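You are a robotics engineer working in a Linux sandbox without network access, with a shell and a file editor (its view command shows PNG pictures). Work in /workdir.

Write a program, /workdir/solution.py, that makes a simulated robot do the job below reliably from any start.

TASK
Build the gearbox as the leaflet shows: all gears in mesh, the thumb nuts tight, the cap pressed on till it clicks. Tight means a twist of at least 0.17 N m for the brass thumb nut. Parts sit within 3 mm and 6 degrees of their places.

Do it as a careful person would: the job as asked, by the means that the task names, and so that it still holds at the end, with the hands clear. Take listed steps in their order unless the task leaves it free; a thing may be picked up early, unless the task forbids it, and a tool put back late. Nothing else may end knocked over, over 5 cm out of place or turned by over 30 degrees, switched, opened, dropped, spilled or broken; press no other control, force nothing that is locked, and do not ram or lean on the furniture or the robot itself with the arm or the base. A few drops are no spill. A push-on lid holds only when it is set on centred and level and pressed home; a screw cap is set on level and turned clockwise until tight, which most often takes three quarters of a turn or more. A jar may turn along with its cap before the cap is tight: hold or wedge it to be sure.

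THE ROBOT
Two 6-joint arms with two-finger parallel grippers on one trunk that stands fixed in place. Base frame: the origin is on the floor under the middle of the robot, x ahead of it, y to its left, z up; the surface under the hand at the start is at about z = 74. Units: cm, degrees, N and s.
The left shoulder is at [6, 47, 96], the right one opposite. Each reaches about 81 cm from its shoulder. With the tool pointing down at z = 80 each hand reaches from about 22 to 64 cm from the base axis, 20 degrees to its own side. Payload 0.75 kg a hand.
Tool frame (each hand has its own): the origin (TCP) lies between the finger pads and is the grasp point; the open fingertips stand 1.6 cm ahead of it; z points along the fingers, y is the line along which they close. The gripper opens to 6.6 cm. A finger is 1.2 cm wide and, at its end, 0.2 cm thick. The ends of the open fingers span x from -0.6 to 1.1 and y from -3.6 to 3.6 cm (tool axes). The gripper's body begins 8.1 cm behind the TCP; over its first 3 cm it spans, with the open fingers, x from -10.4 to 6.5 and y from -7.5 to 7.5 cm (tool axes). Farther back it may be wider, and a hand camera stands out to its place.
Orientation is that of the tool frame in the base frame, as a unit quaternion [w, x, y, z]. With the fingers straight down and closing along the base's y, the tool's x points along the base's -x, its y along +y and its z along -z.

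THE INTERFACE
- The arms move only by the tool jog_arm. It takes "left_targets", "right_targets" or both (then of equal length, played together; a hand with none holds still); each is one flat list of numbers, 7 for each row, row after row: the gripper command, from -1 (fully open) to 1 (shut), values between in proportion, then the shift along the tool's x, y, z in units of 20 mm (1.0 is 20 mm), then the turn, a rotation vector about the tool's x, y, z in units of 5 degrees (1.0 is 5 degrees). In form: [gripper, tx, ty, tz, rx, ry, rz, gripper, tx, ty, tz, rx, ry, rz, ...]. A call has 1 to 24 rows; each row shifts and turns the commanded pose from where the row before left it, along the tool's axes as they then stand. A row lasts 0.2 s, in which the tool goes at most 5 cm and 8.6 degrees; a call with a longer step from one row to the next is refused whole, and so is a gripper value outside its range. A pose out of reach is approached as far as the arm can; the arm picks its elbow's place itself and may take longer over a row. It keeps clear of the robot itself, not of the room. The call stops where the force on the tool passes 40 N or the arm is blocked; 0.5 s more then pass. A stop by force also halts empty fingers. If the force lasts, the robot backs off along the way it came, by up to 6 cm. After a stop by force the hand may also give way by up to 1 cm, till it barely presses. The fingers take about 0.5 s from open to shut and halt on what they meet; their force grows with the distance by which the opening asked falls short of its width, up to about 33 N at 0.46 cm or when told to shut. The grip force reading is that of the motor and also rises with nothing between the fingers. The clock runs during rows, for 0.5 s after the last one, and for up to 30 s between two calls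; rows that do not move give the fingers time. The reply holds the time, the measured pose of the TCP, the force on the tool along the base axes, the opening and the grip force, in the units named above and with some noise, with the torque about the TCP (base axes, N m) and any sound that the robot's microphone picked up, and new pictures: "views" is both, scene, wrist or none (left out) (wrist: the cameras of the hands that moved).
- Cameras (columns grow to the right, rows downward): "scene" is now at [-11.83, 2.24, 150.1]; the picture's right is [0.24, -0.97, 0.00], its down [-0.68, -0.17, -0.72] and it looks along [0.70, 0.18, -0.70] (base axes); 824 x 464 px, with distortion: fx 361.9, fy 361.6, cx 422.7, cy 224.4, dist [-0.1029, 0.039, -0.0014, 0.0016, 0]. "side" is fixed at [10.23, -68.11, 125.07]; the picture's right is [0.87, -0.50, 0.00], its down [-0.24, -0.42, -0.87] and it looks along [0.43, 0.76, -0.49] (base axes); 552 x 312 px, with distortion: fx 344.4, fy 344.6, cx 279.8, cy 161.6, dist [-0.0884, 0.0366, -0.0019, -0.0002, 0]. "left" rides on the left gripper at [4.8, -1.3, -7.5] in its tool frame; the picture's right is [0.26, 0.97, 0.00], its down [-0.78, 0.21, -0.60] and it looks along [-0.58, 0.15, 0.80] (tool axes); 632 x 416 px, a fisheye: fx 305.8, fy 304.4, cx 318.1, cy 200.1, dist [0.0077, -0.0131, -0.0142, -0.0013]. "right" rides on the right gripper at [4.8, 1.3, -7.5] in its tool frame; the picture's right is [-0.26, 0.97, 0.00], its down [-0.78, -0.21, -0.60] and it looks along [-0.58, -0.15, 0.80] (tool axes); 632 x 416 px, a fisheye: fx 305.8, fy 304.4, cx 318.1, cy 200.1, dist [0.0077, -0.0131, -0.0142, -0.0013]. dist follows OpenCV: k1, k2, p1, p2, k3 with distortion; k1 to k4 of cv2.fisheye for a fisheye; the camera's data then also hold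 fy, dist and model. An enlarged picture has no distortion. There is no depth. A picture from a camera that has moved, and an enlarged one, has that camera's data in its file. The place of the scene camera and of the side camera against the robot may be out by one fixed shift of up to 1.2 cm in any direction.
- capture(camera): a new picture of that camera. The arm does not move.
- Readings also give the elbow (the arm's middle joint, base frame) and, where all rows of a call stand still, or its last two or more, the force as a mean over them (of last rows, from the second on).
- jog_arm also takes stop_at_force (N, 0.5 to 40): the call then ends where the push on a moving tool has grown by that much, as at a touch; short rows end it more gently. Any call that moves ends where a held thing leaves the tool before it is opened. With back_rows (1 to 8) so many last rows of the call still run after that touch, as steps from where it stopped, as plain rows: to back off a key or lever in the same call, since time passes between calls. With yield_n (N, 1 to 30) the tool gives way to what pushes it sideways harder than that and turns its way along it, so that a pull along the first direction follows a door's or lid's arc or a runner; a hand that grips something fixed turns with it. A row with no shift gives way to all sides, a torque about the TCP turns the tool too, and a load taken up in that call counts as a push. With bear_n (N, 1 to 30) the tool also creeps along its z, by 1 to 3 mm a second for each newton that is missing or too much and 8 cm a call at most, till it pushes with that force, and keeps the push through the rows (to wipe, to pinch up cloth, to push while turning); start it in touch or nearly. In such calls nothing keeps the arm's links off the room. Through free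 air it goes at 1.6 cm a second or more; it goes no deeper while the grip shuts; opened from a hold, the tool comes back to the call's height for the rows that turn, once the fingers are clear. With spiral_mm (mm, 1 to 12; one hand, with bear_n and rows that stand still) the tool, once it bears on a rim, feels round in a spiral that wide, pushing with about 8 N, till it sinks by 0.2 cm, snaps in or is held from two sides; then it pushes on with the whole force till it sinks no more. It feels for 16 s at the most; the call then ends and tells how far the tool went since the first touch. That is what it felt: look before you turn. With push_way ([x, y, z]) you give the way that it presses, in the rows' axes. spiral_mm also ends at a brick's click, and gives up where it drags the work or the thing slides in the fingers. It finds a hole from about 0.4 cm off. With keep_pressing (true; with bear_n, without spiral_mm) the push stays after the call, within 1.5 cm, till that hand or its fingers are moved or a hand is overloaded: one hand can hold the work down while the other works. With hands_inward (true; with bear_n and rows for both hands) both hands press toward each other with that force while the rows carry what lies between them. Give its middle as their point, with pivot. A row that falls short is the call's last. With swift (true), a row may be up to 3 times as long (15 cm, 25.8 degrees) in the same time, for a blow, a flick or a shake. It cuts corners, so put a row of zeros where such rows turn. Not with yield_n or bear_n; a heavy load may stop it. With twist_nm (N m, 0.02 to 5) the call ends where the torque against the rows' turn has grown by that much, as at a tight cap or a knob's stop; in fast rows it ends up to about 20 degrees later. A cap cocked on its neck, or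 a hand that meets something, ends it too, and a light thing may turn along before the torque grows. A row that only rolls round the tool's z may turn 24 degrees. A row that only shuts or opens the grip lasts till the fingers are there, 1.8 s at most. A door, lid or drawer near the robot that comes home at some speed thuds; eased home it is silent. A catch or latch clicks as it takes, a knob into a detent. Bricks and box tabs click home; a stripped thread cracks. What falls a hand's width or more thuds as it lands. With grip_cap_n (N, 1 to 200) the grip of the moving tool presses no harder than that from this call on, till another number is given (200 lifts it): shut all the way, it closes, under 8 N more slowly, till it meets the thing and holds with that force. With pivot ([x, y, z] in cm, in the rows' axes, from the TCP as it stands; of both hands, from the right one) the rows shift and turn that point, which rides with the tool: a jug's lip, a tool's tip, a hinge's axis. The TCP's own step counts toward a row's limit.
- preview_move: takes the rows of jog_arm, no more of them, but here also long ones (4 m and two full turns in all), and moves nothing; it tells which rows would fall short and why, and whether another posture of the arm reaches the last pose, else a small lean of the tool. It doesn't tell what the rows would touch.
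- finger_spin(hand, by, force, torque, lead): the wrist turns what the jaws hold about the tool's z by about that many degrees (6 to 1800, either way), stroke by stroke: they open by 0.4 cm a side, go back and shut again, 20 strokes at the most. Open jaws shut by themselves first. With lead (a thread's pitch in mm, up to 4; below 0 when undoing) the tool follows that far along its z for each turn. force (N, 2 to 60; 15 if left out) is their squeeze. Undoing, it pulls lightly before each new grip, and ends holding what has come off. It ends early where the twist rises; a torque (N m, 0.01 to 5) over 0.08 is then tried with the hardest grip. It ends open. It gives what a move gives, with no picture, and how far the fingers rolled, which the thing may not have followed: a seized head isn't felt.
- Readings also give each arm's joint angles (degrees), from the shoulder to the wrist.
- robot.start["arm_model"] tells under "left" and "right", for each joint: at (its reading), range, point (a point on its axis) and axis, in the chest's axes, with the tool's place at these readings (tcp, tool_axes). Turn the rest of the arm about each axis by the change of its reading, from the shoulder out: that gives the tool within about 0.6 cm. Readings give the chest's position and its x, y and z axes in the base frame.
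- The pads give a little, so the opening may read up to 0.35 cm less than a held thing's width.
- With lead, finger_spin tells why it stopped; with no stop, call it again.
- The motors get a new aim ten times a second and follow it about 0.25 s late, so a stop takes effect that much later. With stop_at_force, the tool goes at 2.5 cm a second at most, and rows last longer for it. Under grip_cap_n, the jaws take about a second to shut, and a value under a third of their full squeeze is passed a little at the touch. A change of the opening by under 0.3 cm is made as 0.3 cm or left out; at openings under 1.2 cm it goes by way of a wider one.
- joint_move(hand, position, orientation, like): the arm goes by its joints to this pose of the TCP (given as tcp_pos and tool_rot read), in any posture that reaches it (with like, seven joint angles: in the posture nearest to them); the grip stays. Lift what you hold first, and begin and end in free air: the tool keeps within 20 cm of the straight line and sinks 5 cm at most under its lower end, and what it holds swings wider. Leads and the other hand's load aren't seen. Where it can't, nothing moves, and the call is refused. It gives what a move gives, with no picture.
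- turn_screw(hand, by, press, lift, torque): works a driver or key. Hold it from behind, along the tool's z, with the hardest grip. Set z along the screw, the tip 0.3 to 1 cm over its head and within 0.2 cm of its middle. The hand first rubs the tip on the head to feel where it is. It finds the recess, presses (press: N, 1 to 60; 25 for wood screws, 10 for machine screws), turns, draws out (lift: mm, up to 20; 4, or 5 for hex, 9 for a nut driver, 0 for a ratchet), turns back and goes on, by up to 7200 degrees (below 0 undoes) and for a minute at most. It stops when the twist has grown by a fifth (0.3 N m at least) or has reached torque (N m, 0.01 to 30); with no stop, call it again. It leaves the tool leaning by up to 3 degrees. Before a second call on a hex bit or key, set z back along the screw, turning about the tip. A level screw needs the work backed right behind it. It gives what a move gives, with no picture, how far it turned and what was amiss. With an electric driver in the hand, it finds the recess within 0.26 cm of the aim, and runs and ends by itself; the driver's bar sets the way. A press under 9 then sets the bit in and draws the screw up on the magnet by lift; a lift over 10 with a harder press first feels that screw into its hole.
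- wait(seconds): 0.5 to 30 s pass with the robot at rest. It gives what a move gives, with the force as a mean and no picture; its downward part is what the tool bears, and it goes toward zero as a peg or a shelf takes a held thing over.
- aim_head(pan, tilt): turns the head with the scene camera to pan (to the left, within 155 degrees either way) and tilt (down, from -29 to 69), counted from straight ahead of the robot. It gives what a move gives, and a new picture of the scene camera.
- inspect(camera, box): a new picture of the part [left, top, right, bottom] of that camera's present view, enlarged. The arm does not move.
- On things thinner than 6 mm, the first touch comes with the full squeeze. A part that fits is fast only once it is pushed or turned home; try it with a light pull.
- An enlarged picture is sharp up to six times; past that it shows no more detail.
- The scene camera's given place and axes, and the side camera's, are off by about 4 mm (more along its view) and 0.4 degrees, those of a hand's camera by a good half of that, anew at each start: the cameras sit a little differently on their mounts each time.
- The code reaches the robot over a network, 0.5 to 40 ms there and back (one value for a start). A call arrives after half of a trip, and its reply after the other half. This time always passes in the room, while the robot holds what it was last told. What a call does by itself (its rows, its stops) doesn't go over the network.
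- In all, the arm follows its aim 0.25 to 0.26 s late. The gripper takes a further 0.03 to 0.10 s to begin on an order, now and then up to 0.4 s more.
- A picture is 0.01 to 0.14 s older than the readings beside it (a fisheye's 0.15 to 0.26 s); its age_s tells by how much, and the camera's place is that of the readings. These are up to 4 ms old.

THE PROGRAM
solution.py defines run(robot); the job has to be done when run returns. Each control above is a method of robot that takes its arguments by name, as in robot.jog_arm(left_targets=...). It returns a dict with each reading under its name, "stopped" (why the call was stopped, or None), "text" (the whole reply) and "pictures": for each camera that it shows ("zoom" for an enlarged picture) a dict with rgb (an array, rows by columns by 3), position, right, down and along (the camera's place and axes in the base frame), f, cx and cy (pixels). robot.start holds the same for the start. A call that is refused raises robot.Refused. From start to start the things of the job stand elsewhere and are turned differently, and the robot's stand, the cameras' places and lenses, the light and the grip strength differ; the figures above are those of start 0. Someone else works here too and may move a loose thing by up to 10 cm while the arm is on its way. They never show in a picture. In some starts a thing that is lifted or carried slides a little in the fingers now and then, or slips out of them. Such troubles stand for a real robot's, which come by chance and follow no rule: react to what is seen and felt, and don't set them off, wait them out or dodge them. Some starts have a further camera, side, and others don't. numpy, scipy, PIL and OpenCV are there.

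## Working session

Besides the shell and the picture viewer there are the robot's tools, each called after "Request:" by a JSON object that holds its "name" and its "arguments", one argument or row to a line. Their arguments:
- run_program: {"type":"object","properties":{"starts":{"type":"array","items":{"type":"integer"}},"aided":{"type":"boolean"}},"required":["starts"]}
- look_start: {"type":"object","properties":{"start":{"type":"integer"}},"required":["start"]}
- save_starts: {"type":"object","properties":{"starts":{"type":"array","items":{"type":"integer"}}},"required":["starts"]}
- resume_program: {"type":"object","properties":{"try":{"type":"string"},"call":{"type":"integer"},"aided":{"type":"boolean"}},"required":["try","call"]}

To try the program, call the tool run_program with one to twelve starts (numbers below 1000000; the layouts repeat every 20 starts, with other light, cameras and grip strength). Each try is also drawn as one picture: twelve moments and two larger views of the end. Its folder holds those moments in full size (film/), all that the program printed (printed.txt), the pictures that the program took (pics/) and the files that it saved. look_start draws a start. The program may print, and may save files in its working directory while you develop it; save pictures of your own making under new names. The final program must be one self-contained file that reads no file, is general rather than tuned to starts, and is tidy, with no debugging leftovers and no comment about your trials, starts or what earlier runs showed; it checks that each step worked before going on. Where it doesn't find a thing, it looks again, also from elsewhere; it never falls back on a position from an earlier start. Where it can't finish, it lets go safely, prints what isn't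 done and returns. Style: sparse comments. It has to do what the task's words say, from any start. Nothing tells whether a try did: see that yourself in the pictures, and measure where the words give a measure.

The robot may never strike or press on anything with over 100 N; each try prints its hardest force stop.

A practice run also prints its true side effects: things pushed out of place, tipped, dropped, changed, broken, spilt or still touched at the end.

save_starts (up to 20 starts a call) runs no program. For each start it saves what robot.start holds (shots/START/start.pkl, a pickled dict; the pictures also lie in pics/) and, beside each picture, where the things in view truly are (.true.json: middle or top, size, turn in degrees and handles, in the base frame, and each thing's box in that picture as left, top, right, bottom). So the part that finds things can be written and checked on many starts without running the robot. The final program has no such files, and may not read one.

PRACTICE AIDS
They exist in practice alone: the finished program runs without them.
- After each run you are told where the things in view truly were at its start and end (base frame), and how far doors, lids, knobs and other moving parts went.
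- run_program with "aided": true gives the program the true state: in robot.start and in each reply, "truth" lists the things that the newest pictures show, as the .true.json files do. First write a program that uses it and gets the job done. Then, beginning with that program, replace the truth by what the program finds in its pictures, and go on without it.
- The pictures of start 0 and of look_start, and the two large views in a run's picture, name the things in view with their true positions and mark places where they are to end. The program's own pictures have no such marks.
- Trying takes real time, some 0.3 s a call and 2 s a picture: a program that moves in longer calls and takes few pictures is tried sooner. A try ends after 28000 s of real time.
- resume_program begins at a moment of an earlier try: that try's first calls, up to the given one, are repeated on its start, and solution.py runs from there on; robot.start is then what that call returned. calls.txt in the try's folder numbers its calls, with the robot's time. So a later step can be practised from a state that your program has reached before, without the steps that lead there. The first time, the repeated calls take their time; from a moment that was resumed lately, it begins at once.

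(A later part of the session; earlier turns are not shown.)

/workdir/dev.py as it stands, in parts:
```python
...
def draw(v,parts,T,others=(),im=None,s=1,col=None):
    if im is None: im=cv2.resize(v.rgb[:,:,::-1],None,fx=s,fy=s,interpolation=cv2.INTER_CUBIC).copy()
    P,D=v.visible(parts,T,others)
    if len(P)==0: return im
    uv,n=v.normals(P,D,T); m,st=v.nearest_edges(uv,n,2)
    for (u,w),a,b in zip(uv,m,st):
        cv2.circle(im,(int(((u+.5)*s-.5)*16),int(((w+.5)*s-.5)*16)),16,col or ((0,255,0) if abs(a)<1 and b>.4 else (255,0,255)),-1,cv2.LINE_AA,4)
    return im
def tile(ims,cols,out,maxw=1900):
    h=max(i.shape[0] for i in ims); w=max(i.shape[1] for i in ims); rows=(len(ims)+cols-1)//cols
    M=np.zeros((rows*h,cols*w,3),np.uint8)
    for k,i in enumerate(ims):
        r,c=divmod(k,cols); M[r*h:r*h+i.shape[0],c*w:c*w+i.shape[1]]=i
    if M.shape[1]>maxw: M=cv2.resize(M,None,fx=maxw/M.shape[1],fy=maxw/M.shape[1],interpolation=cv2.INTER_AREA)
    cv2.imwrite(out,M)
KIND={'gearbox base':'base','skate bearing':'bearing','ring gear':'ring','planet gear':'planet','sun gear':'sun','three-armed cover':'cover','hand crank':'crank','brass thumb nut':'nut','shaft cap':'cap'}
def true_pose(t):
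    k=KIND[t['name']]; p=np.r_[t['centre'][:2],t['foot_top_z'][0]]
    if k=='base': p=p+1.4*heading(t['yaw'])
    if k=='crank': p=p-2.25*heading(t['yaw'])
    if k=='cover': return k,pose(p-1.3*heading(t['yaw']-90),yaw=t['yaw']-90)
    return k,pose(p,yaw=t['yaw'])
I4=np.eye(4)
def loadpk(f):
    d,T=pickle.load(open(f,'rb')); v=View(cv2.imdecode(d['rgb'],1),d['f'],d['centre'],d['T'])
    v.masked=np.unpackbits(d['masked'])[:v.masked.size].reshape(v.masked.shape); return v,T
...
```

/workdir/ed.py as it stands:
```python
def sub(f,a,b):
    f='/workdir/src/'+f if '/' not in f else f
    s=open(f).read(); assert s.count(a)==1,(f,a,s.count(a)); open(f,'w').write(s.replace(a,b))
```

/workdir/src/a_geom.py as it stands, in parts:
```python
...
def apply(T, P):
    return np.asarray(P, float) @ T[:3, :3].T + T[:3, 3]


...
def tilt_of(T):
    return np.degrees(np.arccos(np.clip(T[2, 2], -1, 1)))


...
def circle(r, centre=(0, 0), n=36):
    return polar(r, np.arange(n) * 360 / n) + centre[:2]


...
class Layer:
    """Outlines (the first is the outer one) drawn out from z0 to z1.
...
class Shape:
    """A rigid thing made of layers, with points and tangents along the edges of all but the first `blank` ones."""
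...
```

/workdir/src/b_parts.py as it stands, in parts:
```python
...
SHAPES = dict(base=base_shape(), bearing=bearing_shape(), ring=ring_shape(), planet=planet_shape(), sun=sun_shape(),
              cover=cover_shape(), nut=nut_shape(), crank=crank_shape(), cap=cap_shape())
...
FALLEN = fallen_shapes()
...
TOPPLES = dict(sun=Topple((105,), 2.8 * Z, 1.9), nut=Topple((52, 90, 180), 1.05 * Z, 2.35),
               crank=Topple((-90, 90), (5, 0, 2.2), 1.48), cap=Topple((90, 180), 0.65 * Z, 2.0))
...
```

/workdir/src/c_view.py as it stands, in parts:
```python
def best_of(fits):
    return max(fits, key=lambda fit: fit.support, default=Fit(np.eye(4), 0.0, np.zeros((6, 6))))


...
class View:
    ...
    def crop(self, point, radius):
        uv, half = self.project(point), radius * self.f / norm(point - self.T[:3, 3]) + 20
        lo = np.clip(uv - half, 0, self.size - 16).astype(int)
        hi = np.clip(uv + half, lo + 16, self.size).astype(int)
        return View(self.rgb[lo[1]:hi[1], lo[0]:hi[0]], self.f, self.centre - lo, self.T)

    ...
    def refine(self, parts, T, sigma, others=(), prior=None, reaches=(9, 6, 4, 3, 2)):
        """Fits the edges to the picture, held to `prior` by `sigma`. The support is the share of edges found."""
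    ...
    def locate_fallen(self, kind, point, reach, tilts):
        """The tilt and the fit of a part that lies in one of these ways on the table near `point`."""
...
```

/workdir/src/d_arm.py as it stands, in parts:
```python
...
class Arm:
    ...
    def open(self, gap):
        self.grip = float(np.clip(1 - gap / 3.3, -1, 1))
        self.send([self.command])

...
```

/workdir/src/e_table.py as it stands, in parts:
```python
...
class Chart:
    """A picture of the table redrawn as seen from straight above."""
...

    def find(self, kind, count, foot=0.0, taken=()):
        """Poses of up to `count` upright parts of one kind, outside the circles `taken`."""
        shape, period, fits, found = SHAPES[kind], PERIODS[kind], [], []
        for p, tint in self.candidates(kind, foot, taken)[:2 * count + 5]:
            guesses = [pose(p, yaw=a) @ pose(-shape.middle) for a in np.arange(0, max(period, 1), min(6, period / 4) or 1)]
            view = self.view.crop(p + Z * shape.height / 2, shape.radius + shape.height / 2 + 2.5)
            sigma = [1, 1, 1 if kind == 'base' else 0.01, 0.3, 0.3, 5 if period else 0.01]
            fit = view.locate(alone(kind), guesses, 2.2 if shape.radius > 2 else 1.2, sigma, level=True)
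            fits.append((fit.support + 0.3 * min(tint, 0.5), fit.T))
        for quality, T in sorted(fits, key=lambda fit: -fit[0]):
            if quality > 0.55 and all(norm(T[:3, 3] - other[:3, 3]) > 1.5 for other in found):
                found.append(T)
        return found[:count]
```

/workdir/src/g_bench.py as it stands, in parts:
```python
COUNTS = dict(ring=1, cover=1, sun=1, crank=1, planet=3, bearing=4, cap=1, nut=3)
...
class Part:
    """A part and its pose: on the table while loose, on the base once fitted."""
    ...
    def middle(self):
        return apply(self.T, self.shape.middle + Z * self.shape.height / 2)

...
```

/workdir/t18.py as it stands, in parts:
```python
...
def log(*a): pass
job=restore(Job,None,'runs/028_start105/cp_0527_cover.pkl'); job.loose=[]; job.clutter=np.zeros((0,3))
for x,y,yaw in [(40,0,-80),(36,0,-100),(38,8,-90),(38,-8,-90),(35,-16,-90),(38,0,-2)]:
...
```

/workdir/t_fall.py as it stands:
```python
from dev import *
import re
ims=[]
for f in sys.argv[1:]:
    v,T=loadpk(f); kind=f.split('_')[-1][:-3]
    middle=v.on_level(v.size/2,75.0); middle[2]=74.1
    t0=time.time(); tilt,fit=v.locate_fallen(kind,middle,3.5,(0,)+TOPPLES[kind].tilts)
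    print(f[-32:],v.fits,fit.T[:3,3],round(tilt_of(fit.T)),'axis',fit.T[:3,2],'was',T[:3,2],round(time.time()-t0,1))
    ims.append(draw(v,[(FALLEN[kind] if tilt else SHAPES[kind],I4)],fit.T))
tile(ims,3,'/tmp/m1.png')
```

View /tmp/m1.png

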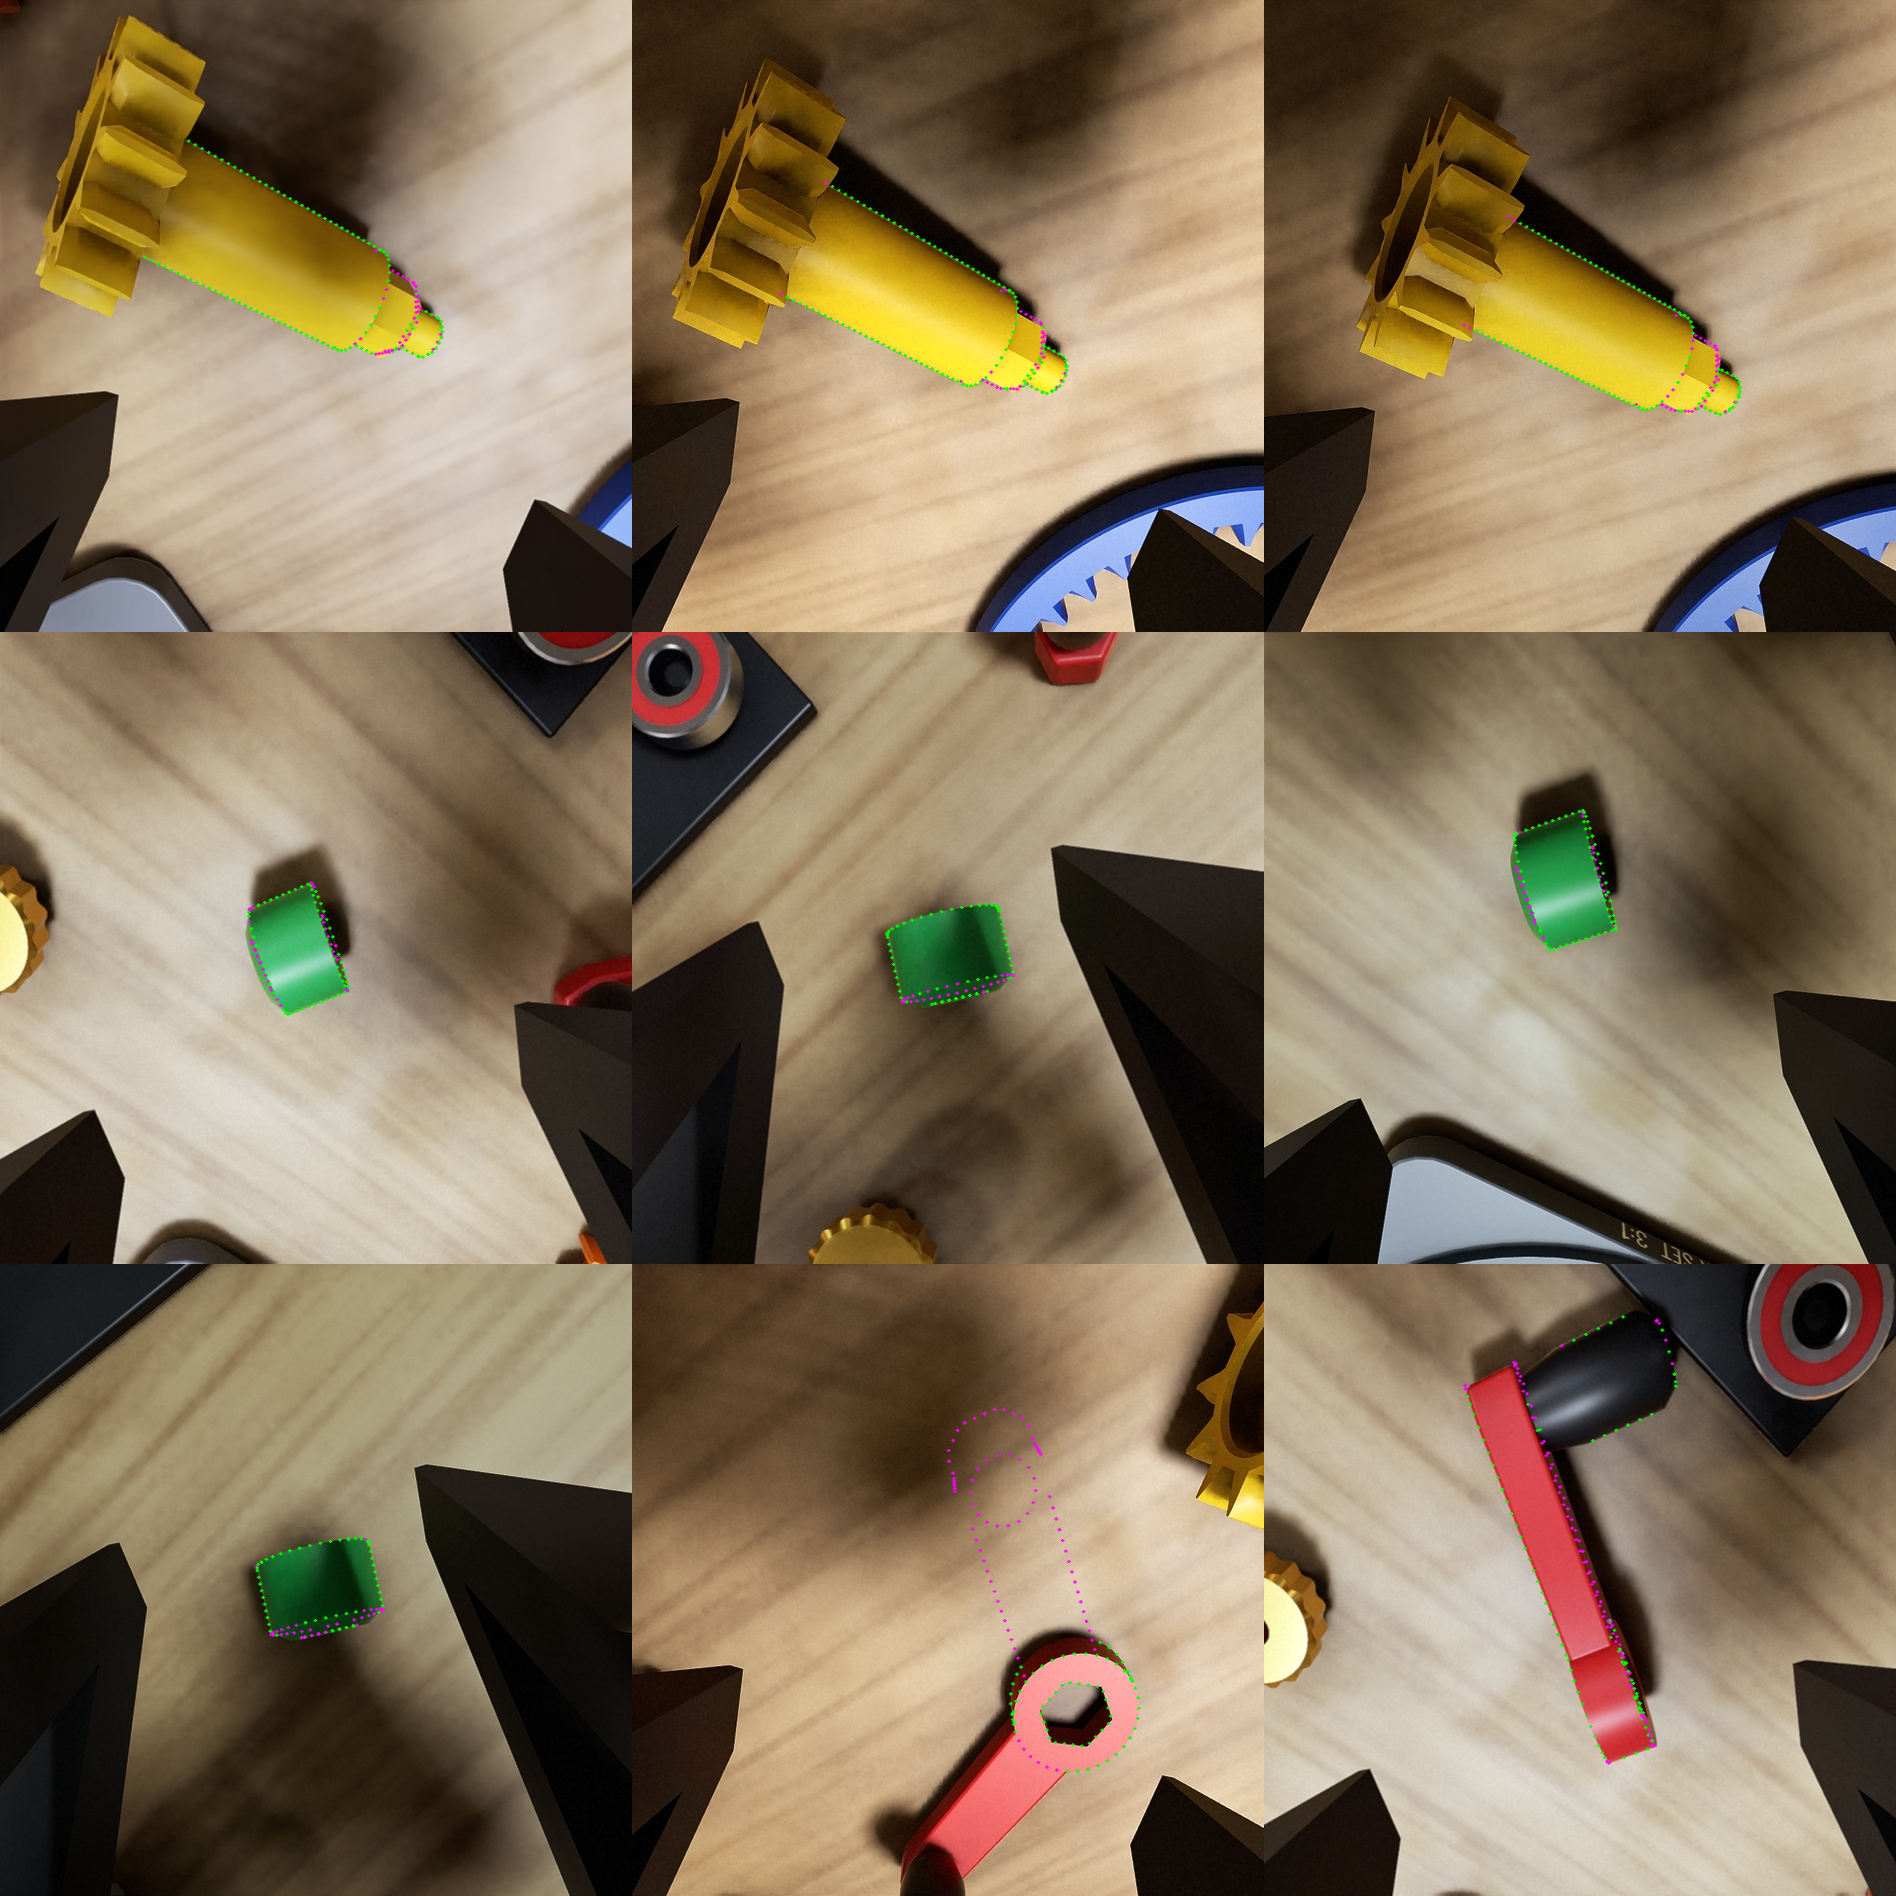

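```bash
cd /workdir; grep -E "survey" runs/055_start105/log.txt | cut -c1-500; python3 - <<'E'
from ed import sub
sub('e_table.py','''    def find(self, kind, count, foot=0.0, taken=()):
        """Poses of up to `count` upright parts of one kind, outside the circles `taken`."""''','''    def find(self, kind, count, foot=0.0, taken=(), tilts=()):
        """Poses of up to `count` parts of one kind, upright or lying at these tilts, outside the circles `taken`."""''')
sub('e_table.py','''            fits.append((fit.support + 0.3''','''            if tilts:
                upright = fit.support  #dbg
                fit = best_of([fit, view.locate_fallen(kind, p, 2.2 if shape.radius > 2 else 1.2, tilts)[1]])
                log('  cand', kind, p[:2], tint, upright, view.fits, fit.T[:3, 3])  #dbg
            fits.append((fit.support + 0.3''')
E
cat > t_pano.py <<'E'
from dev import *
import dev
def log(*a): print(*[round(float(x),2) if isinstance(x,(float,np.floating)) else x for x in a])
dev.log=log
for f in sys.argv[1:]:
    v,(table,truth)=loadpk(f); chart=Chart(v,table); k0=f.split('_')[-1][:-3]
    print('=====',f)
    base=[true_pose(t)[1] for t in truth if t['name']=='gearbox base'][0]
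    taken=[(base[:3,3],7.5)]
    for kind,count in COUNTS.items():
        tilts=TOPPLES[kind].tilts if kind in TOPPLES and kind in(k0,'sun' if 'start105' in f and 'pano_2' in f else '') else ()
        t0=time.time(); Ts=chart.find(kind,count,1.2*(kind=='bearing'),taken,tilts)
        for T in Ts: taken.append((T[:3,3],min(SHAPES[kind].radius,2)+.5))
        if tilts or len(Ts)!=count:
            print(kind,[(Part(kind,T).middle.round(1).tolist(),round(tilt_of(T))) for T in Ts],round(time.time()-t0,1)); print('   true',[(t['centre'],t['tilt']) for t in truth if KIND.get(t['name'])==kind])
E
python3 t_pano.py runs/055_start10*/pano_*.pk
```

```text
48 54 survey [('ring', [48.9, 29.3]), ('cover', [42.1, -14.3]), ('sun', [35.1, 30.6]), ('crank', [34.1, 19.5]), ('planet', [26.3, 25.3]), ('planet', [26.8, 32.5]), ('planet', [26.5, 18.1]), ('bearing', [26.1, -8.3]), ('bearing', [25.2, -13.6]), ('bearing', [27.1, -3.0]), ('bearing', [28.0, 2.3]), ('cap', [54.0, -10.1]), ('nut', [33.7, 10.1]), ('nut', [28.6, 8.5]), ('nut', [52.2, 18.2])]
===== runs/055_start102/pano_1_crank.pk
sun [] 0.4
   true [([39.1, 15.6, 75.4], 105)]
  cand crank [34.75 51.5 ] 0.59 0.3 {-90: 0.34, 90: 0.37} [37.78 56.37 75.35]
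  cand crank [36. -7.] 0.16 0.36 {-90: 0.62, 90: 0.74} [36.71 -5.25 75.34]
  cand crank [ 30.  -20.5] 0.06 0.34 {-90: 0.35, 90: 0.33} [ 25.62 -18.82  75.38]
  cand crank [ 30.   -24.25] 0.06 0.27 {-90: 0.34, 90: 0.34} [ 25.73 -24.5   75.32]
  cand crank [ 30.   -15.25] 0.06 0.36 {-90: 0.3, 90: 0.31} [ 30.15 -17.5   74.09]
  cand crank [29.  -5.5] 0.03 0.37 {-90: 0.36, 90: 0.38} [29.1 -5.1 75.4]
crank [([34.2, -6.4, 75.1], 89)] 2.7
   true [([34.3, -6.8, 75.1], 89)]
===== runs/055_start102/pano_2_cap.pk
sun [] 0.4
   true [([39.1, 15.6, 75.4], 105)]
  cand cap [36. -6.] 0.46 0.86 {90: 0.41, 180: 0.7} [36.01 -6.   74.09]
  cand cap [35.  34.5] 0.42 0.33 {90: 0.45, 180: 0.26} [35.54 35.59 75.05]
  cand cap [33.75 37.  ] 0.31 0.33 {90: 0.44, 180: 0.32} [34.63 36.68 75.09]
cap [([36.0, -6.0, 74.8], 0)] 0.4
   true [([36.1, -6.4, 74.7], 0)]
===== runs/055_start102/pano_3_nut.pk
sun [] 0.4
   true [([39.1, 15.6, 75.4], 105)]
  cand nut [ 60.25 -23.  ] 0.55 0.55 {52: 0.54, 90: 0.59, 180: 0.53} [ 59.48 -22.85  75.27]
  cand nut [40.   16.75] 0.36 0.3 {52: 0.33, 90: 0.38, 180: 0.31} [39.57 15.89 75.22]
  cand nut [ 39.   -11.25] 0.34 0.6 {52: 0.49, 90: 0.49, 180: 0.44} [ 39.55 -11.14  74.09]
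  cand nut [36.   14.75] 0.33 0.39 {52: 0.45, 90: 0.41, 180: 0.38} [37.38 14.96 74.64]
  cand nut [29.25 20.  ] 0.22 0.47 {52: 0.47, 90: 0.42, 180: 0.7} [30.1  20.32 75.74]
  cand nut [ 65.5  -43.25] 0.22 0.36 {52: 0.42, 90: 0.41, 180: 0.25} [ 63.85 -43.08  74.72]
  cand nut [ 58.25 -45.75] 0.17 0.24 {52: 0.51, 90: 0.25, 180: 0.26} [ 58.52 -44.99  74.7 ]
  cand nut [ 62.25 -44.5 ] 0.15 0.29 {52: 0.5, 90: 0.39, 180: 0.26} [ 62.75 -43.44  74.69]
  cand nut [ 62.25 -31.25] 0.09 0.28 {52: 0.54, 90: 0.31, 180: 0.34} [ 61.6  -32.68  74.64]
  cand nut [ 45.75 -43.5 ] 0.07 0.24 {52: 0.45, 90: 0.32, 180: 0.23} [ 44.73 -42.13  74.66]
  cand nut [31.5 -1. ] 0.05 0.24 {52: 0.29, 90: 0.29, 180: 0.21} [33.01 -0.02 75.24]
nut [([30.1, 20.3, 74.9], 179), ([60.3, -23.0, 75.3], 91), ([39.5, -11.1, 74.9], 0)] 3.6
   true [([39.7, -11.5, 74.8], 0), ([60.7, -23.6, 74.8], 0), ([30.2, 20.7, 75.4], 142)]
===== runs/055_start102/pano_5_nut.pk
sun [] 0.4
   true [([39.1, 15.6, 75.4], 105)]
  cand nut [ 60.25 -23.  ] 0.55 0.54 {52: 0.54, 90: 0.58, 180: 0.53} [ 59.48 -22.85  75.27]
  cand nut [30.   21.75] 0.46 0.51 {52: 0.78, 90: 0.56, 180: 0.43} [29.45 22.29 74.7 ]
  cand nut [40.   16.75] 0.37 0.29 {52: 0.33, 90: 0.39, 180: 0.31} [39.57 15.89 75.23]
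  cand nut [ 39.   -11.25] 0.33 0.6 {52: 0.48, 90: 0.48, 180: 0.44} [ 39.55 -11.14  74.09]
  cand nut [36.   14.75] 0.32 0.4 {52: 0.46, 90: 0.4, 180: 0.35} [37.39 14.96 74.64]
  cand nut [52.  52.5] 0.25 0.26 {52: 0.37, 90: 0.41, 180: 0.26} [52.59 52.5  75.31]
  cand nut [ 65.  -43.5] 0.22 0.34 {52: 0.45, 90: 0.41, 180: 0.31} [ 63.24 -43.31  74.66]
  cand nut [ 58.25 -45.75] 0.18 0.22 {52: 0.49, 90: 0.26, 180: 0.23} [ 58.41 -45.05  74.69]
  cand nut [ 62.  -44.5] 0.16 0.3 {52: 0.48, 90: 0.39, 180: 0.26} [ 62.88 -43.42  74.67]
  cand nut [ 62.25 -31.25] 0.11 0.29 {52: 0.54, 90: 0.34, 180: 0.36} [ 61.6  -32.69  74.64]
  cand nut [ 25.25 -24.  ] 0.06 0.23 {52: 0.36, 90: 0.31, 180: 0.19} [ 25.83 -22.97  74.62]
nut [([30.0, 21.9, 75.2], 51), ([60.3, -23.0, 75.3], 91), ([39.5, -11.1, 74.9], 0)] 3.7
   true [([39.7, -11.5, 74.8], 0), ([60.7, -23.6, 74.8], 0), ([30.4, 21.8, 74.8], 0)]
===== runs/055_start105/pano_0_sun.pk
  cand sun [35.25 24.25] 0.41 0.26 {105: 0.61} [33.8  23.22 76.5 ]
  cand sun [51.5 18. ] 0.18 0.15 {105: 0.4} [48.02 16.37 76.53]
  cand sun [33.    9.75] 0.12 0.19 {105: 0.37} [29.35  8.51 76.55]
  cand sun [27.75  8.25] 0.12 0.19 {105: 0.35} [24.06  8.01 76.53]
  cand sun [27.5 33. ] 0.1 0.39 {105: 0.41} [22.05 32.95 76.51]
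  cand sun [ 67.75 -34.5 ] 0.03 0.17 {105: 0.78} [ 65.13 -32.14  76.53]
  cand sun [ 42.5  -19.75] 0.03 0.17 {105: 0.4} [ 40.64 -14.29  76.52]
sun [([68.1, -33.9, 75.6], 105)] 1.9
   true [([36.7, 25.9, 75.4], 105)]
===== runs/055_start105/pano_2_cap.pk
  cand sun [35.25 24.25] 0.41 0.24 {105: 0.6} [33.74 23.25 76.59]
  cand sun [51.5 18. ] 0.18 0.15 {105: 0.41} [48.03 16.36 76.53]
  cand sun [33.    9.75] 0.12 0.21 {105: 0.36} [29.36  8.5  76.55]
  cand sun [27.5 33. ] 0.12 0.38 {105: 0.37} [26.82 32.47 74.22]
  cand sun [27.75  8.25] 0.12 0.19 {105: 0.34} [24.06  8.02 76.53]
  cand sun [ 61.75 -50.  ] 0.04 0.15 {105: 0.39} [ 57.06 -47.41  76.55]
  cand sun [ 67.75 -34.5 ] 0.03 0.18 {105: 0.78} [ 65.13 -32.14  76.53]
sun [([68.1, -33.9, 75.6], 105)] 1.9
   true [([36.7, 25.9, 75.4], 105)]
  cand cap [35.25 -4.75] 0.45 0.79 {90: 0.42, 180: 0.7} [35.2  -4.76 74.22]
  cand cap [30.25 38.5 ] 0.45 0.29 {90: 0.42, 180: 0.23} [30.78 39.97 75.23]
  cand cap [28.5  41.25] 0.29 0.33 {90: 0.4, 180: 0.31} [30.05 41.31 75.17]
cap [([35.2, -4.8, 74.9], 0)] 0.4
   true [([35.5, -4.4, 74.7], 0)]
===== runs/055_start105/pano_3_nut.pk
sun [] 0.6
   true [([36.7, 25.9, 75.4], 105)]
  cand nut [35.25 34.5 ] 0.35 0.48 {52: 0.46, 90: 0.48, 180: 0.72} [36.03 34.9  75.84]
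  cand nut [51.25 18.  ] 0.32 0.67 {52: 0.53, 90: 0.52, 180: 0.54} [52.22 18.24 74.22]
  cand nut [32.75 10.  ] 0.24 0.7 {52: 0.49, 90: 0.47, 180: 0.44} [33.69 10.08 74.22]
  cand nut [33.5 24. ] 0.22 0.37 {52: 0.44, 90: 0.42, 180: 0.34} [35.25 23.99 74.78]
  cand nut [ 59.75 -29.5 ] 0.1 0.27 {52: 0.52, 90: 0.31, 180: 0.3} [ 59.1  -30.85  74.76]
  cand nut [ 68.75 -35.25] 0.04 0.3 {52: 0.53, 90: 0.29, 180: 0.25} [ 68.86 -35.48  74.8 ]
  cand nut [ 61.75 -39.75] 0.04 0.37 {52: 0.39, 90: 0.46, 180: 0.27} [ 60.39 -37.81  75.36]
  cand nut [ 64.75 -32.25] 0.03 0.27 {52: 0.24, 90: 0.26, 180: 0.19} [ 62.96 -31.87  74.22]
nut [([36.0, 34.9, 75.0], 179), ([33.7, 10.1, 75.0], 0), ([52.2, 18.2, 75.0], 0)] 2.7
   true [([52.5, 18.7, 74.8], 0), ([36.2, 35.4, 75.2], 158), ([34.0, 10.5, 74.8], 0)]
===== runs/055_start105/pano_4_planet.pk
sun [] 0.5
   true [([36.7, 25.9, 75.4], 105)]
===== runs/055_start105/pano_5_nut.pk
sun [] 0.6
   true [([36.7, 25.9, 75.4], 105)]
  cand nut [35.75 34.5 ] 0.48 0.44 {52: 0.74, 90: 0.53, 180: 0.43} [35.28 35.02 74.83]
  cand nut [51.25 18.  ] 0.32 0.67 {52: 0.53, 90: 0.52, 180: 0.54} [52.21 18.25 74.22]
  cand nut [32.75 10.  ] 0.24 0.71 {52: 0.51, 90: 0.47, 180: 0.43} [33.69 10.08 74.22]
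  cand nut [33.5 24. ] 0.22 0.35 {52: 0.45, 90: 0.4, 180: 0.37} [35.25 23.99 74.79]
  cand nut [ 59.75 -29.5 ] 0.08 0.28 {52: 0.51, 90: 0.3, 180: 0.32} [ 59.1  -30.84  74.76]
  cand nut [ 68.75 -35.25] 0.04 0.32 {52: 0.5, 90: 0.29, 180: 0.22} [ 68.28 -35.8   74.74]
  cand nut [ 64.5  -32.25] 0.04 0.25 {52: 0.24, 90: 0.27, 180: 0.2} [ 65.18 -30.71  75.37]
  cand nut [ 61.75 -39.75] 0.03 0.37 {52: 0.43, 90: 0.44, 180: 0.3} [ 60.4  -37.82  75.37]
  cand nut [ 42.   -19.25] 0.02 0.23 {52: 0.34, 90: 0.31, 180: 0.22} [ 42.2  -18.81  74.77]
nut [([35.8, 34.6, 75.3], 55), ([33.7, 10.1, 75.0], 0), ([52.2, 18.2, 75.0], 0)] 3.0
   true [([52.5, 18.7, 74.8], 0), ([36.0, 35.1, 75.1], 54), ([34.0, 10.5, 74.8], 0)]
```

```bash
cd /workdir; ls runs/055_start105 | head -20; sed -n '/===== sun/,/===== crank/p' runs/055_start105/log.txt | grep -v line | cut -c1-200 | head -50; python3 - <<'E'
from dev import *
v,(table,truth)=loadpk('runs/055_start105/pano_0_sun.pk')
for t in truth: print(t['name'],t['centre'],t['yaw'])
E
ls shots | tr '\n' ' '
```

```text
calls.txt
film
film.png
log.txt
pano_0_sun.pk
pano_2_cap.pk
pano_3_nut.pk
pano_4_planet.pk
pano_5_nut.pk
pics
printed.txt
s
solution.py
48 54 ===== sun [85]
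48 54  travel left [35.38 30.49 84.32] level 84.3
51 64  fallen sun {0: np.float64(0.76), 105: np.float64(0.14)} [35.27 30.78 74.23] 0.55
51 64   TRUE sun gear [35.4, 31.1, 77.6] 40.0 tilt 0
51 64 TURN sun 0 cost 3.4 left yaw 330 lean -35 to 80.0 [34.27 23.74 76.24] [ 0.43 81.85  0.55] [ 37.52  73.88 145.86]
51 64  travel left [36.03 30.35 82.3 ] level 82.3
54 68  fallen sun {0: np.float64(0.76)} [35.27 30.71 74.21] 0.48
54 68   TRUE sun gear [35.4, 31.1, 77.6] 40.0 tilt 0
61 74  dip [-0.36 -0.53 -0.44]
62 75  gap 1.76 [-1.41  0.17 -1.21]
63 77  travel left [36.86 25.88 80.25] level 80.2
65 83    lower 0.0 [ 0.8   0.99 17.95] [-1.4, 0.8, 3.1]
66 84    lower 0.0 [ 0.32  1.28 10.72] [-2.1, 1.7, 4.3]
67 85    lower 0.0 [0.53 0.82 4.36] [-5.5, 2.3, 4.1]
68 86    lower 0.0 [-0.04  0.97 -0.95] [-4.3, 3.3, 8.3]
71 88  travel left [37.37 25.96 84.32] level 81.3
75 97  fallen sun {0: np.float64(0.1), 105: np.float64(0.37)} [33.77 23.23 76.6 ] 103.62
75 97   TRUE sun gear [36.7, 25.9, 75.4] -46.0 tilt 105
75 97  travel left [ 20.  40. 105.] level 84.3
84 102   TEXT ['taken']
84 102 ----- right
84 102  travel left [36.67 25.33 84.32] level 84.3
87 106  fallen sun {0: np.float64(0.13), 105: np.float64(0.28)} [33.94 23.17 76.58] 104.76
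87 106   TRUE sun gear [36.7, 25.9, 75.4] -46.0 tilt 105
87 106 SETBACK the sun is not where it was
90 110  travel left [ 20.  40. 105.] level 89.9
92 114 ===== crank [85]
gearbox base [46.5, 4.8, 76.9] -79.0
skate bearing [28.3, 2.7, 75.5] -100.0
skate bearing [27.3, -2.6, 75.5] -100.0
skate bearing [26.4, -7.9, 75.5] -100.0
skate bearing [25.4, -13.2, 75.5] -100.0
ring gear [49.1, 29.8, 74.6] 5.0
planet gear [27.0, 32.9, 75.1] -46.0
planet gear [26.5, 25.7, 75.1] -102.0
planet gear [26.7, 18.5, 75.1] -90.0
sun gear [36.7, 25.9, 75.4] -46.0
three-armed cover [43.0, -15.1, 75.1] 26.0
hand crank [38.9, 16.4, 75.7] -69.0
brass thumb nut [52.5, 18.7, 74.8] -65.0
brass thumb nut [28.8, 9.0, 74.8] 90.0
brass thumb nut [34.0, 10.5, 74.8] -117.0
shaft cap [54.3, -9.7, 74.7] 152.0
0 1 10 11 12 13 14 15 16 17 18 19 2 3 4 5 6 7 8 9 
```

```bash
cd /workdir; python3 - <<'E'
import json,glob
for f in sorted(glob.glob('shots/5/pics/*scene*.true.json')):
    d=json.load(open(f)); d=d if isinstance(d,list) else d.get('things',d)
    for t in d:
        if 'crank' in t['name'] or 'sun' in t['name']: print(t)
E
sed -n 60,78p runs/055_start105/calls.txt | cut -c1-160; ls runs/055_start105/film
```

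```text
{'name': 'sun gear', 'centre': [35.4, 31.1, 77.6], 'size': [4.1, 4.1, 7.2], 'yaw': 40.0, 'tilt': 0, 'foot_top_z': [74.0, 81.2], 'box': [284, 194, 304, 222]}
{'name': 'hand crank', 'centre': [34.3, 17.7, 75.7], 'size': [7.1, 2.6, 3.3], 'yaw': -92.0, 'tilt': 0, 'foot_top_z': [74.0, 77.3], 'box': [336, 210, 368, 223]}
60 73.1 s jog_arm
61 73.9 s jog_arm
62 75.0 s jog_arm
63 77.4 s jog_arm
64 81.8 s jog_arm
65 82.7 s jog_arm
66 83.7 s jog_arm
67 84.6 s jog_arm
68 85.5 s jog_arm
69 86.5 s jog_arm
70 87.2 s jog_arm
71 88.5 s jog_arm
72 94.2 s jog_arm
73 96.5 s jog_arm
74 97.2 s jog_arm
75 97.3 s inspect
76 101.0 s jog_arm
77 102.0 s aim_head
78 102.1 s inspect
00_0s.png
01_39s.png
02_63s.png
03_101s.png
04_131s.png
05_169s.png
06_221s.png
07_275s.png
08_354s.png
09_460s.png
10_499s.png
11_542s.png
```

```bash
cd /workdir; python3 t_fall.py runs/055_start10*/s/*fallen_nut.pk | cut -c1-110; ls runs/053_start208/pics | wc -l
```

```text
55_start102/s/0214_fallen_nut.pk {0: 0.67, 52: 0.33, 90: 0.28, 180: 0.3} [ 38.14 -22.58  74.13] 0 axis [-0.   
55_start102/s/0218_fallen_nut.pk {0: 0.57, 52: 0.35, 90: 0.49, 180: 0.17} [ 38.15 -22.45  74.13] 1 axis [-0.01
55_start102/s/0241_fallen_nut.pk {0: 0.23, 52: 0.25, 90: 0.54, 180: 0.24} [27.81  8.73 75.35] 90 axis [ 0.48 -
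55_start102/s/0245_fallen_nut.pk {0: 0.26, 52: 0.31, 90: 0.54, 180: 0.24} [27.78  8.62 75.33] 90 axis [ 0.47 -
55_start102/s/0261_fallen_nut.pk {0: 0.32, 52: 0.3, 90: 0.27, 180: 0.41} [29.98 20.3  75.76] 179 axis [-0.02 -
55_start102/s/0273_fallen_nut.pk {0: 0.32, 52: 0.27, 90: 0.26, 180: 0.44} [30.03 20.27 75.73] 178 axis [ 0.02 
55_start102/s/0276_fallen_nut.pk {0: 0.31, 52: 0.27, 90: 0.22, 180: 0.46} [30.03 20.22 75.73] 178 axis [ 0.03 
55_start102/s/0300_fallen_nut.pk {0: 0.16, 52: 0.23, 90: 0.53, 180: 0.19} [33.33 20.91 75.23] 90 axis [ 0.77  
55_start102/s/0304_fallen_nut.pk {0: 0.3, 52: 0.28, 90: 0.49, 180: 0.24} [33.42 20.98 75.3 ] 90 axis [ 0.78  0
55_start102/s/0328_fallen_nut.pk {0: 0.69, 52: 0.32, 90: 0.26, 180: 0.28} [30.1  22.08 74.12] 1 axis [-0.01 -0
55_start102/s/0364_fallen_nut.pk {0: 0.7, 52: 0.32, 90: 0.24, 180: 0.26} [30.07 22.06 74.12] 0 axis [0.   0.01
55_start102/s/0367_fallen_nut.pk {0: 0.67, 52: 0.32, 90: 0.37, 180: 0.31} [30.05 22.06 74.1 ] 0 axis [0.01 0. 
55_start102/s/0389_fallen_nut.pk {0: 0.25, 52: 0.53, 90: 0.31, 180: 0.25} [29.4  22.27 74.7 ] 51 axis [ 0.61 -
55_start102/s/0401_fallen_nut.pk {0: 0.28, 52: 0.51, 90: 0.32, 180: 0.26} [29.37 22.26 74.68] 51 axis [ 0.61 -
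55_start102/s/0404_fallen_nut.pk {0: 0.23, 52: 0.54, 90: 0.1, 180: 0.24} [29.4  22.25 74.67] 51 axis [ 0.61 -0
55_start102/s/0426_fallen_nut.pk {0: 0.73, 52: 0.32, 90: 0.27, 180: 0.26} [29.97 21.94 74.13] 0 axis [0.   0.0
55_start105/s/0168_fallen_nut.pk {0: 0.65, 52: 0.32, 90: 0.28, 180: 0.32} [28.5   8.51 74.22] 0 axis [-0.    0
55_start105/s/0172_fallen_nut.pk {0: 0.51, 52: 0.3, 90: 0.28, 180: 0.22} [28.6   8.61 74.17] 1 axis [0.   0.01
55_start105/s/0192_fallen_nut.pk {0: 0.23, 52: 0.27, 90: 0.6, 180: 0.25} [28.12 12.35 75.38] 90 axis [-0.03 -1
55_start105/s/0195_fallen_nut.pk {0: 0.29, 52: 0.29, 90: 0.47, 180: 0.28} [28.16 12.41 75.51] 89 axis [-0.04 -
55_start105/s/0210_fallen_nut.pk {0: 0.32, 52: 0.26, 90: 0.25, 180: 0.36} [36.21 35.09 75.79] 178 axis [ 0.01 
55_start105/s/0222_fallen_nut.pk {0: 0.34, 52: 0.25, 90: 0.24, 180: 0.37} [36.2  35.09 75.77] 179 axis [ 0.02 
55_start105/s/0225_fallen_nut.pk {0: 0.3, 52: 0.3, 90: 0.28, 180: 0.52} [36.2  35.02 75.8 ] 179 axis [ 0.01 -0
55_start105/s/0249_fallen_nut.pk {0: 0.17, 52: 0.22, 90: 0.62, 180: 0.18} [40.79 22.65 75.38] 89 axis [-0.3  -
55_start105/s/0252_fallen_nut.pk {0: 0.31, 52: 0.23, 90: 0.55, 180: 0.3} [40.65 22.65 75.27] 90 axis [-0.29 -0
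55_start105/s/0276_fallen_nut.pk {0: 0.7, 52: 0.33, 90: 0.3, 180: 0.23} [36.37 34.78 74.24] 1 axis [-0.02  0. 
55_start105/s/0351_fallen_nut.pk {0: 0.7, 52: 0.32, 90: 0.25, 180: 0.27} [36.34 34.79 74.22] 1 axis [-0.01  0.
55_start105/s/0354_fallen_nut.pk {0: 0.64, 52: 0.32, 90: 0.3, 180: 0.28} [36.36 34.81 74.17] 1 axis [-0.01  0.
55_start105/s/0374_fallen_nut.pk {0: 0.27, 52: 0.57, 90: 0.29, 180: 0.26} [35.44 35.2  74.83] 54 axis [ 0.62 -
55_start105/s/0386_fallen_nut.pk {0: 0.27, 52: 0.55, 90: 0.28, 180: 0.26} [35.44 35.19 74.82] 54 axis [ 0.62 -
55_start105/s/0389_fallen_nut.pk {0: 0.31, 52: 0.53, 90: 0.22, 180: 0.27} [35.43 35.14 74.77] 54 axis [ 0.62 -
55_start105/s/0411_fallen_nut.pk {0: 0.71, 52: 0.33, 90: 0.26, 180: 0.26} [36.   34.97 74.21] 1 axis [-0.01  0
182
```

```bash
cd /workdir; cat > t_nut.py <<'E'
from dev import *
A='runs/055_start102/s/';B='runs/055_start105/s/'
inv_=[loadpk(f+'_fallen_nut.pk') for f in (A+'0261',A+'0273',A+'0276',B+'0210',B+'0222',B+'0225')]
side=[loadpk(f+'_fallen_nut.pk') for f in (A+'0241',A+'0245',A+'0300',B+'0192',B+'0249',A+'0389',B+'0374')]
res=[]
for r,h,e1,R,e2 in product((0.7,0.74,0.78),(0.52,0.6,0.68),('bs',),(1.1,1.15,1.19),('tbs','bs')):
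    sh=Shape(0.12, Layer(0, 0.01, 'b', circle(0.341, n=14)), Layer(0, h, e1, circle(r)), Layer(h, 1.45, e2, circle(R)), SHAPES['nut'].layers[1])
    s=[[v.refine([(sh,I4)],T,[.4,.4,.4,4,4,.01]).support for v,T in g] for g in (inv_,side)]
    res.append((np.mean(s[0])+np.mean(s[1])/2,(r,h,e1,R,e2),np.array(s[0]),np.array(s[1])))
for r in sorted(res,key=lambda r:-r[0])[:8]: print(*r)
ims=[]
for v,T in inv_[:3]+inv_[3:4]+side[3:5]:
    c=v.crop(apply(T,0.8*Z),1.3); ims.append(draw(c,[(FALLEN['nut'],I4)],T,s=3))
tile(ims,3,'/tmp/m1.png')
E
python3 t_nut.py
```

```text
0.8197904138547671 (0.74, 0.6, 'bs', 1.19, 'bs') [0.47 0.45 0.47 0.43 0.44 0.55] [0.74 0.6  0.73 0.68 0.8  0.65 0.75]
0.7910499550334544 (0.74, 0.6, 'bs', 1.15, 'bs') [0.44 0.43 0.54 0.41 0.41 0.53] [0.67 0.59 0.67 0.67 0.73 0.61 0.71]
0.7887078870208979 (0.78, 0.6, 'bs', 1.19, 'bs') [0.45 0.44 0.46 0.43 0.43 0.5 ] [0.7  0.58 0.68 0.63 0.76 0.62 0.74]
0.7706826114211414 (0.74, 0.68, 'bs', 1.19, 'bs') [0.46 0.45 0.5  0.44 0.44 0.54] [0.66 0.56 0.54 0.53 0.51 0.64 0.72]
0.7603447854095597 (0.74, 0.6, 'bs', 1.19, 'tbs') [0.46 0.45 0.49 0.41 0.4  0.5 ] [0.64 0.56 0.62 0.61 0.66 0.56 0.65]
0.760053261291102 (0.78, 0.6, 'bs', 1.15, 'bs') [0.45 0.42 0.5  0.4  0.4  0.51] [0.63 0.55 0.64 0.63 0.71 0.59 0.63]
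0.7371944254534577 (0.74, 0.6, 'bs', 1.1, 'bs') [0.41 0.39 0.49 0.37 0.38 0.52] [0.6  0.53 0.65 0.61 0.72 0.58 0.67]
0.7371292381662358 (0.74, 0.52, 'bs', 1.19, 'bs') [0.46 0.44 0.47 0.42 0.43 0.5 ] [0.63 0.53 0.52 0.58 0.46 0.58 0.67]
```

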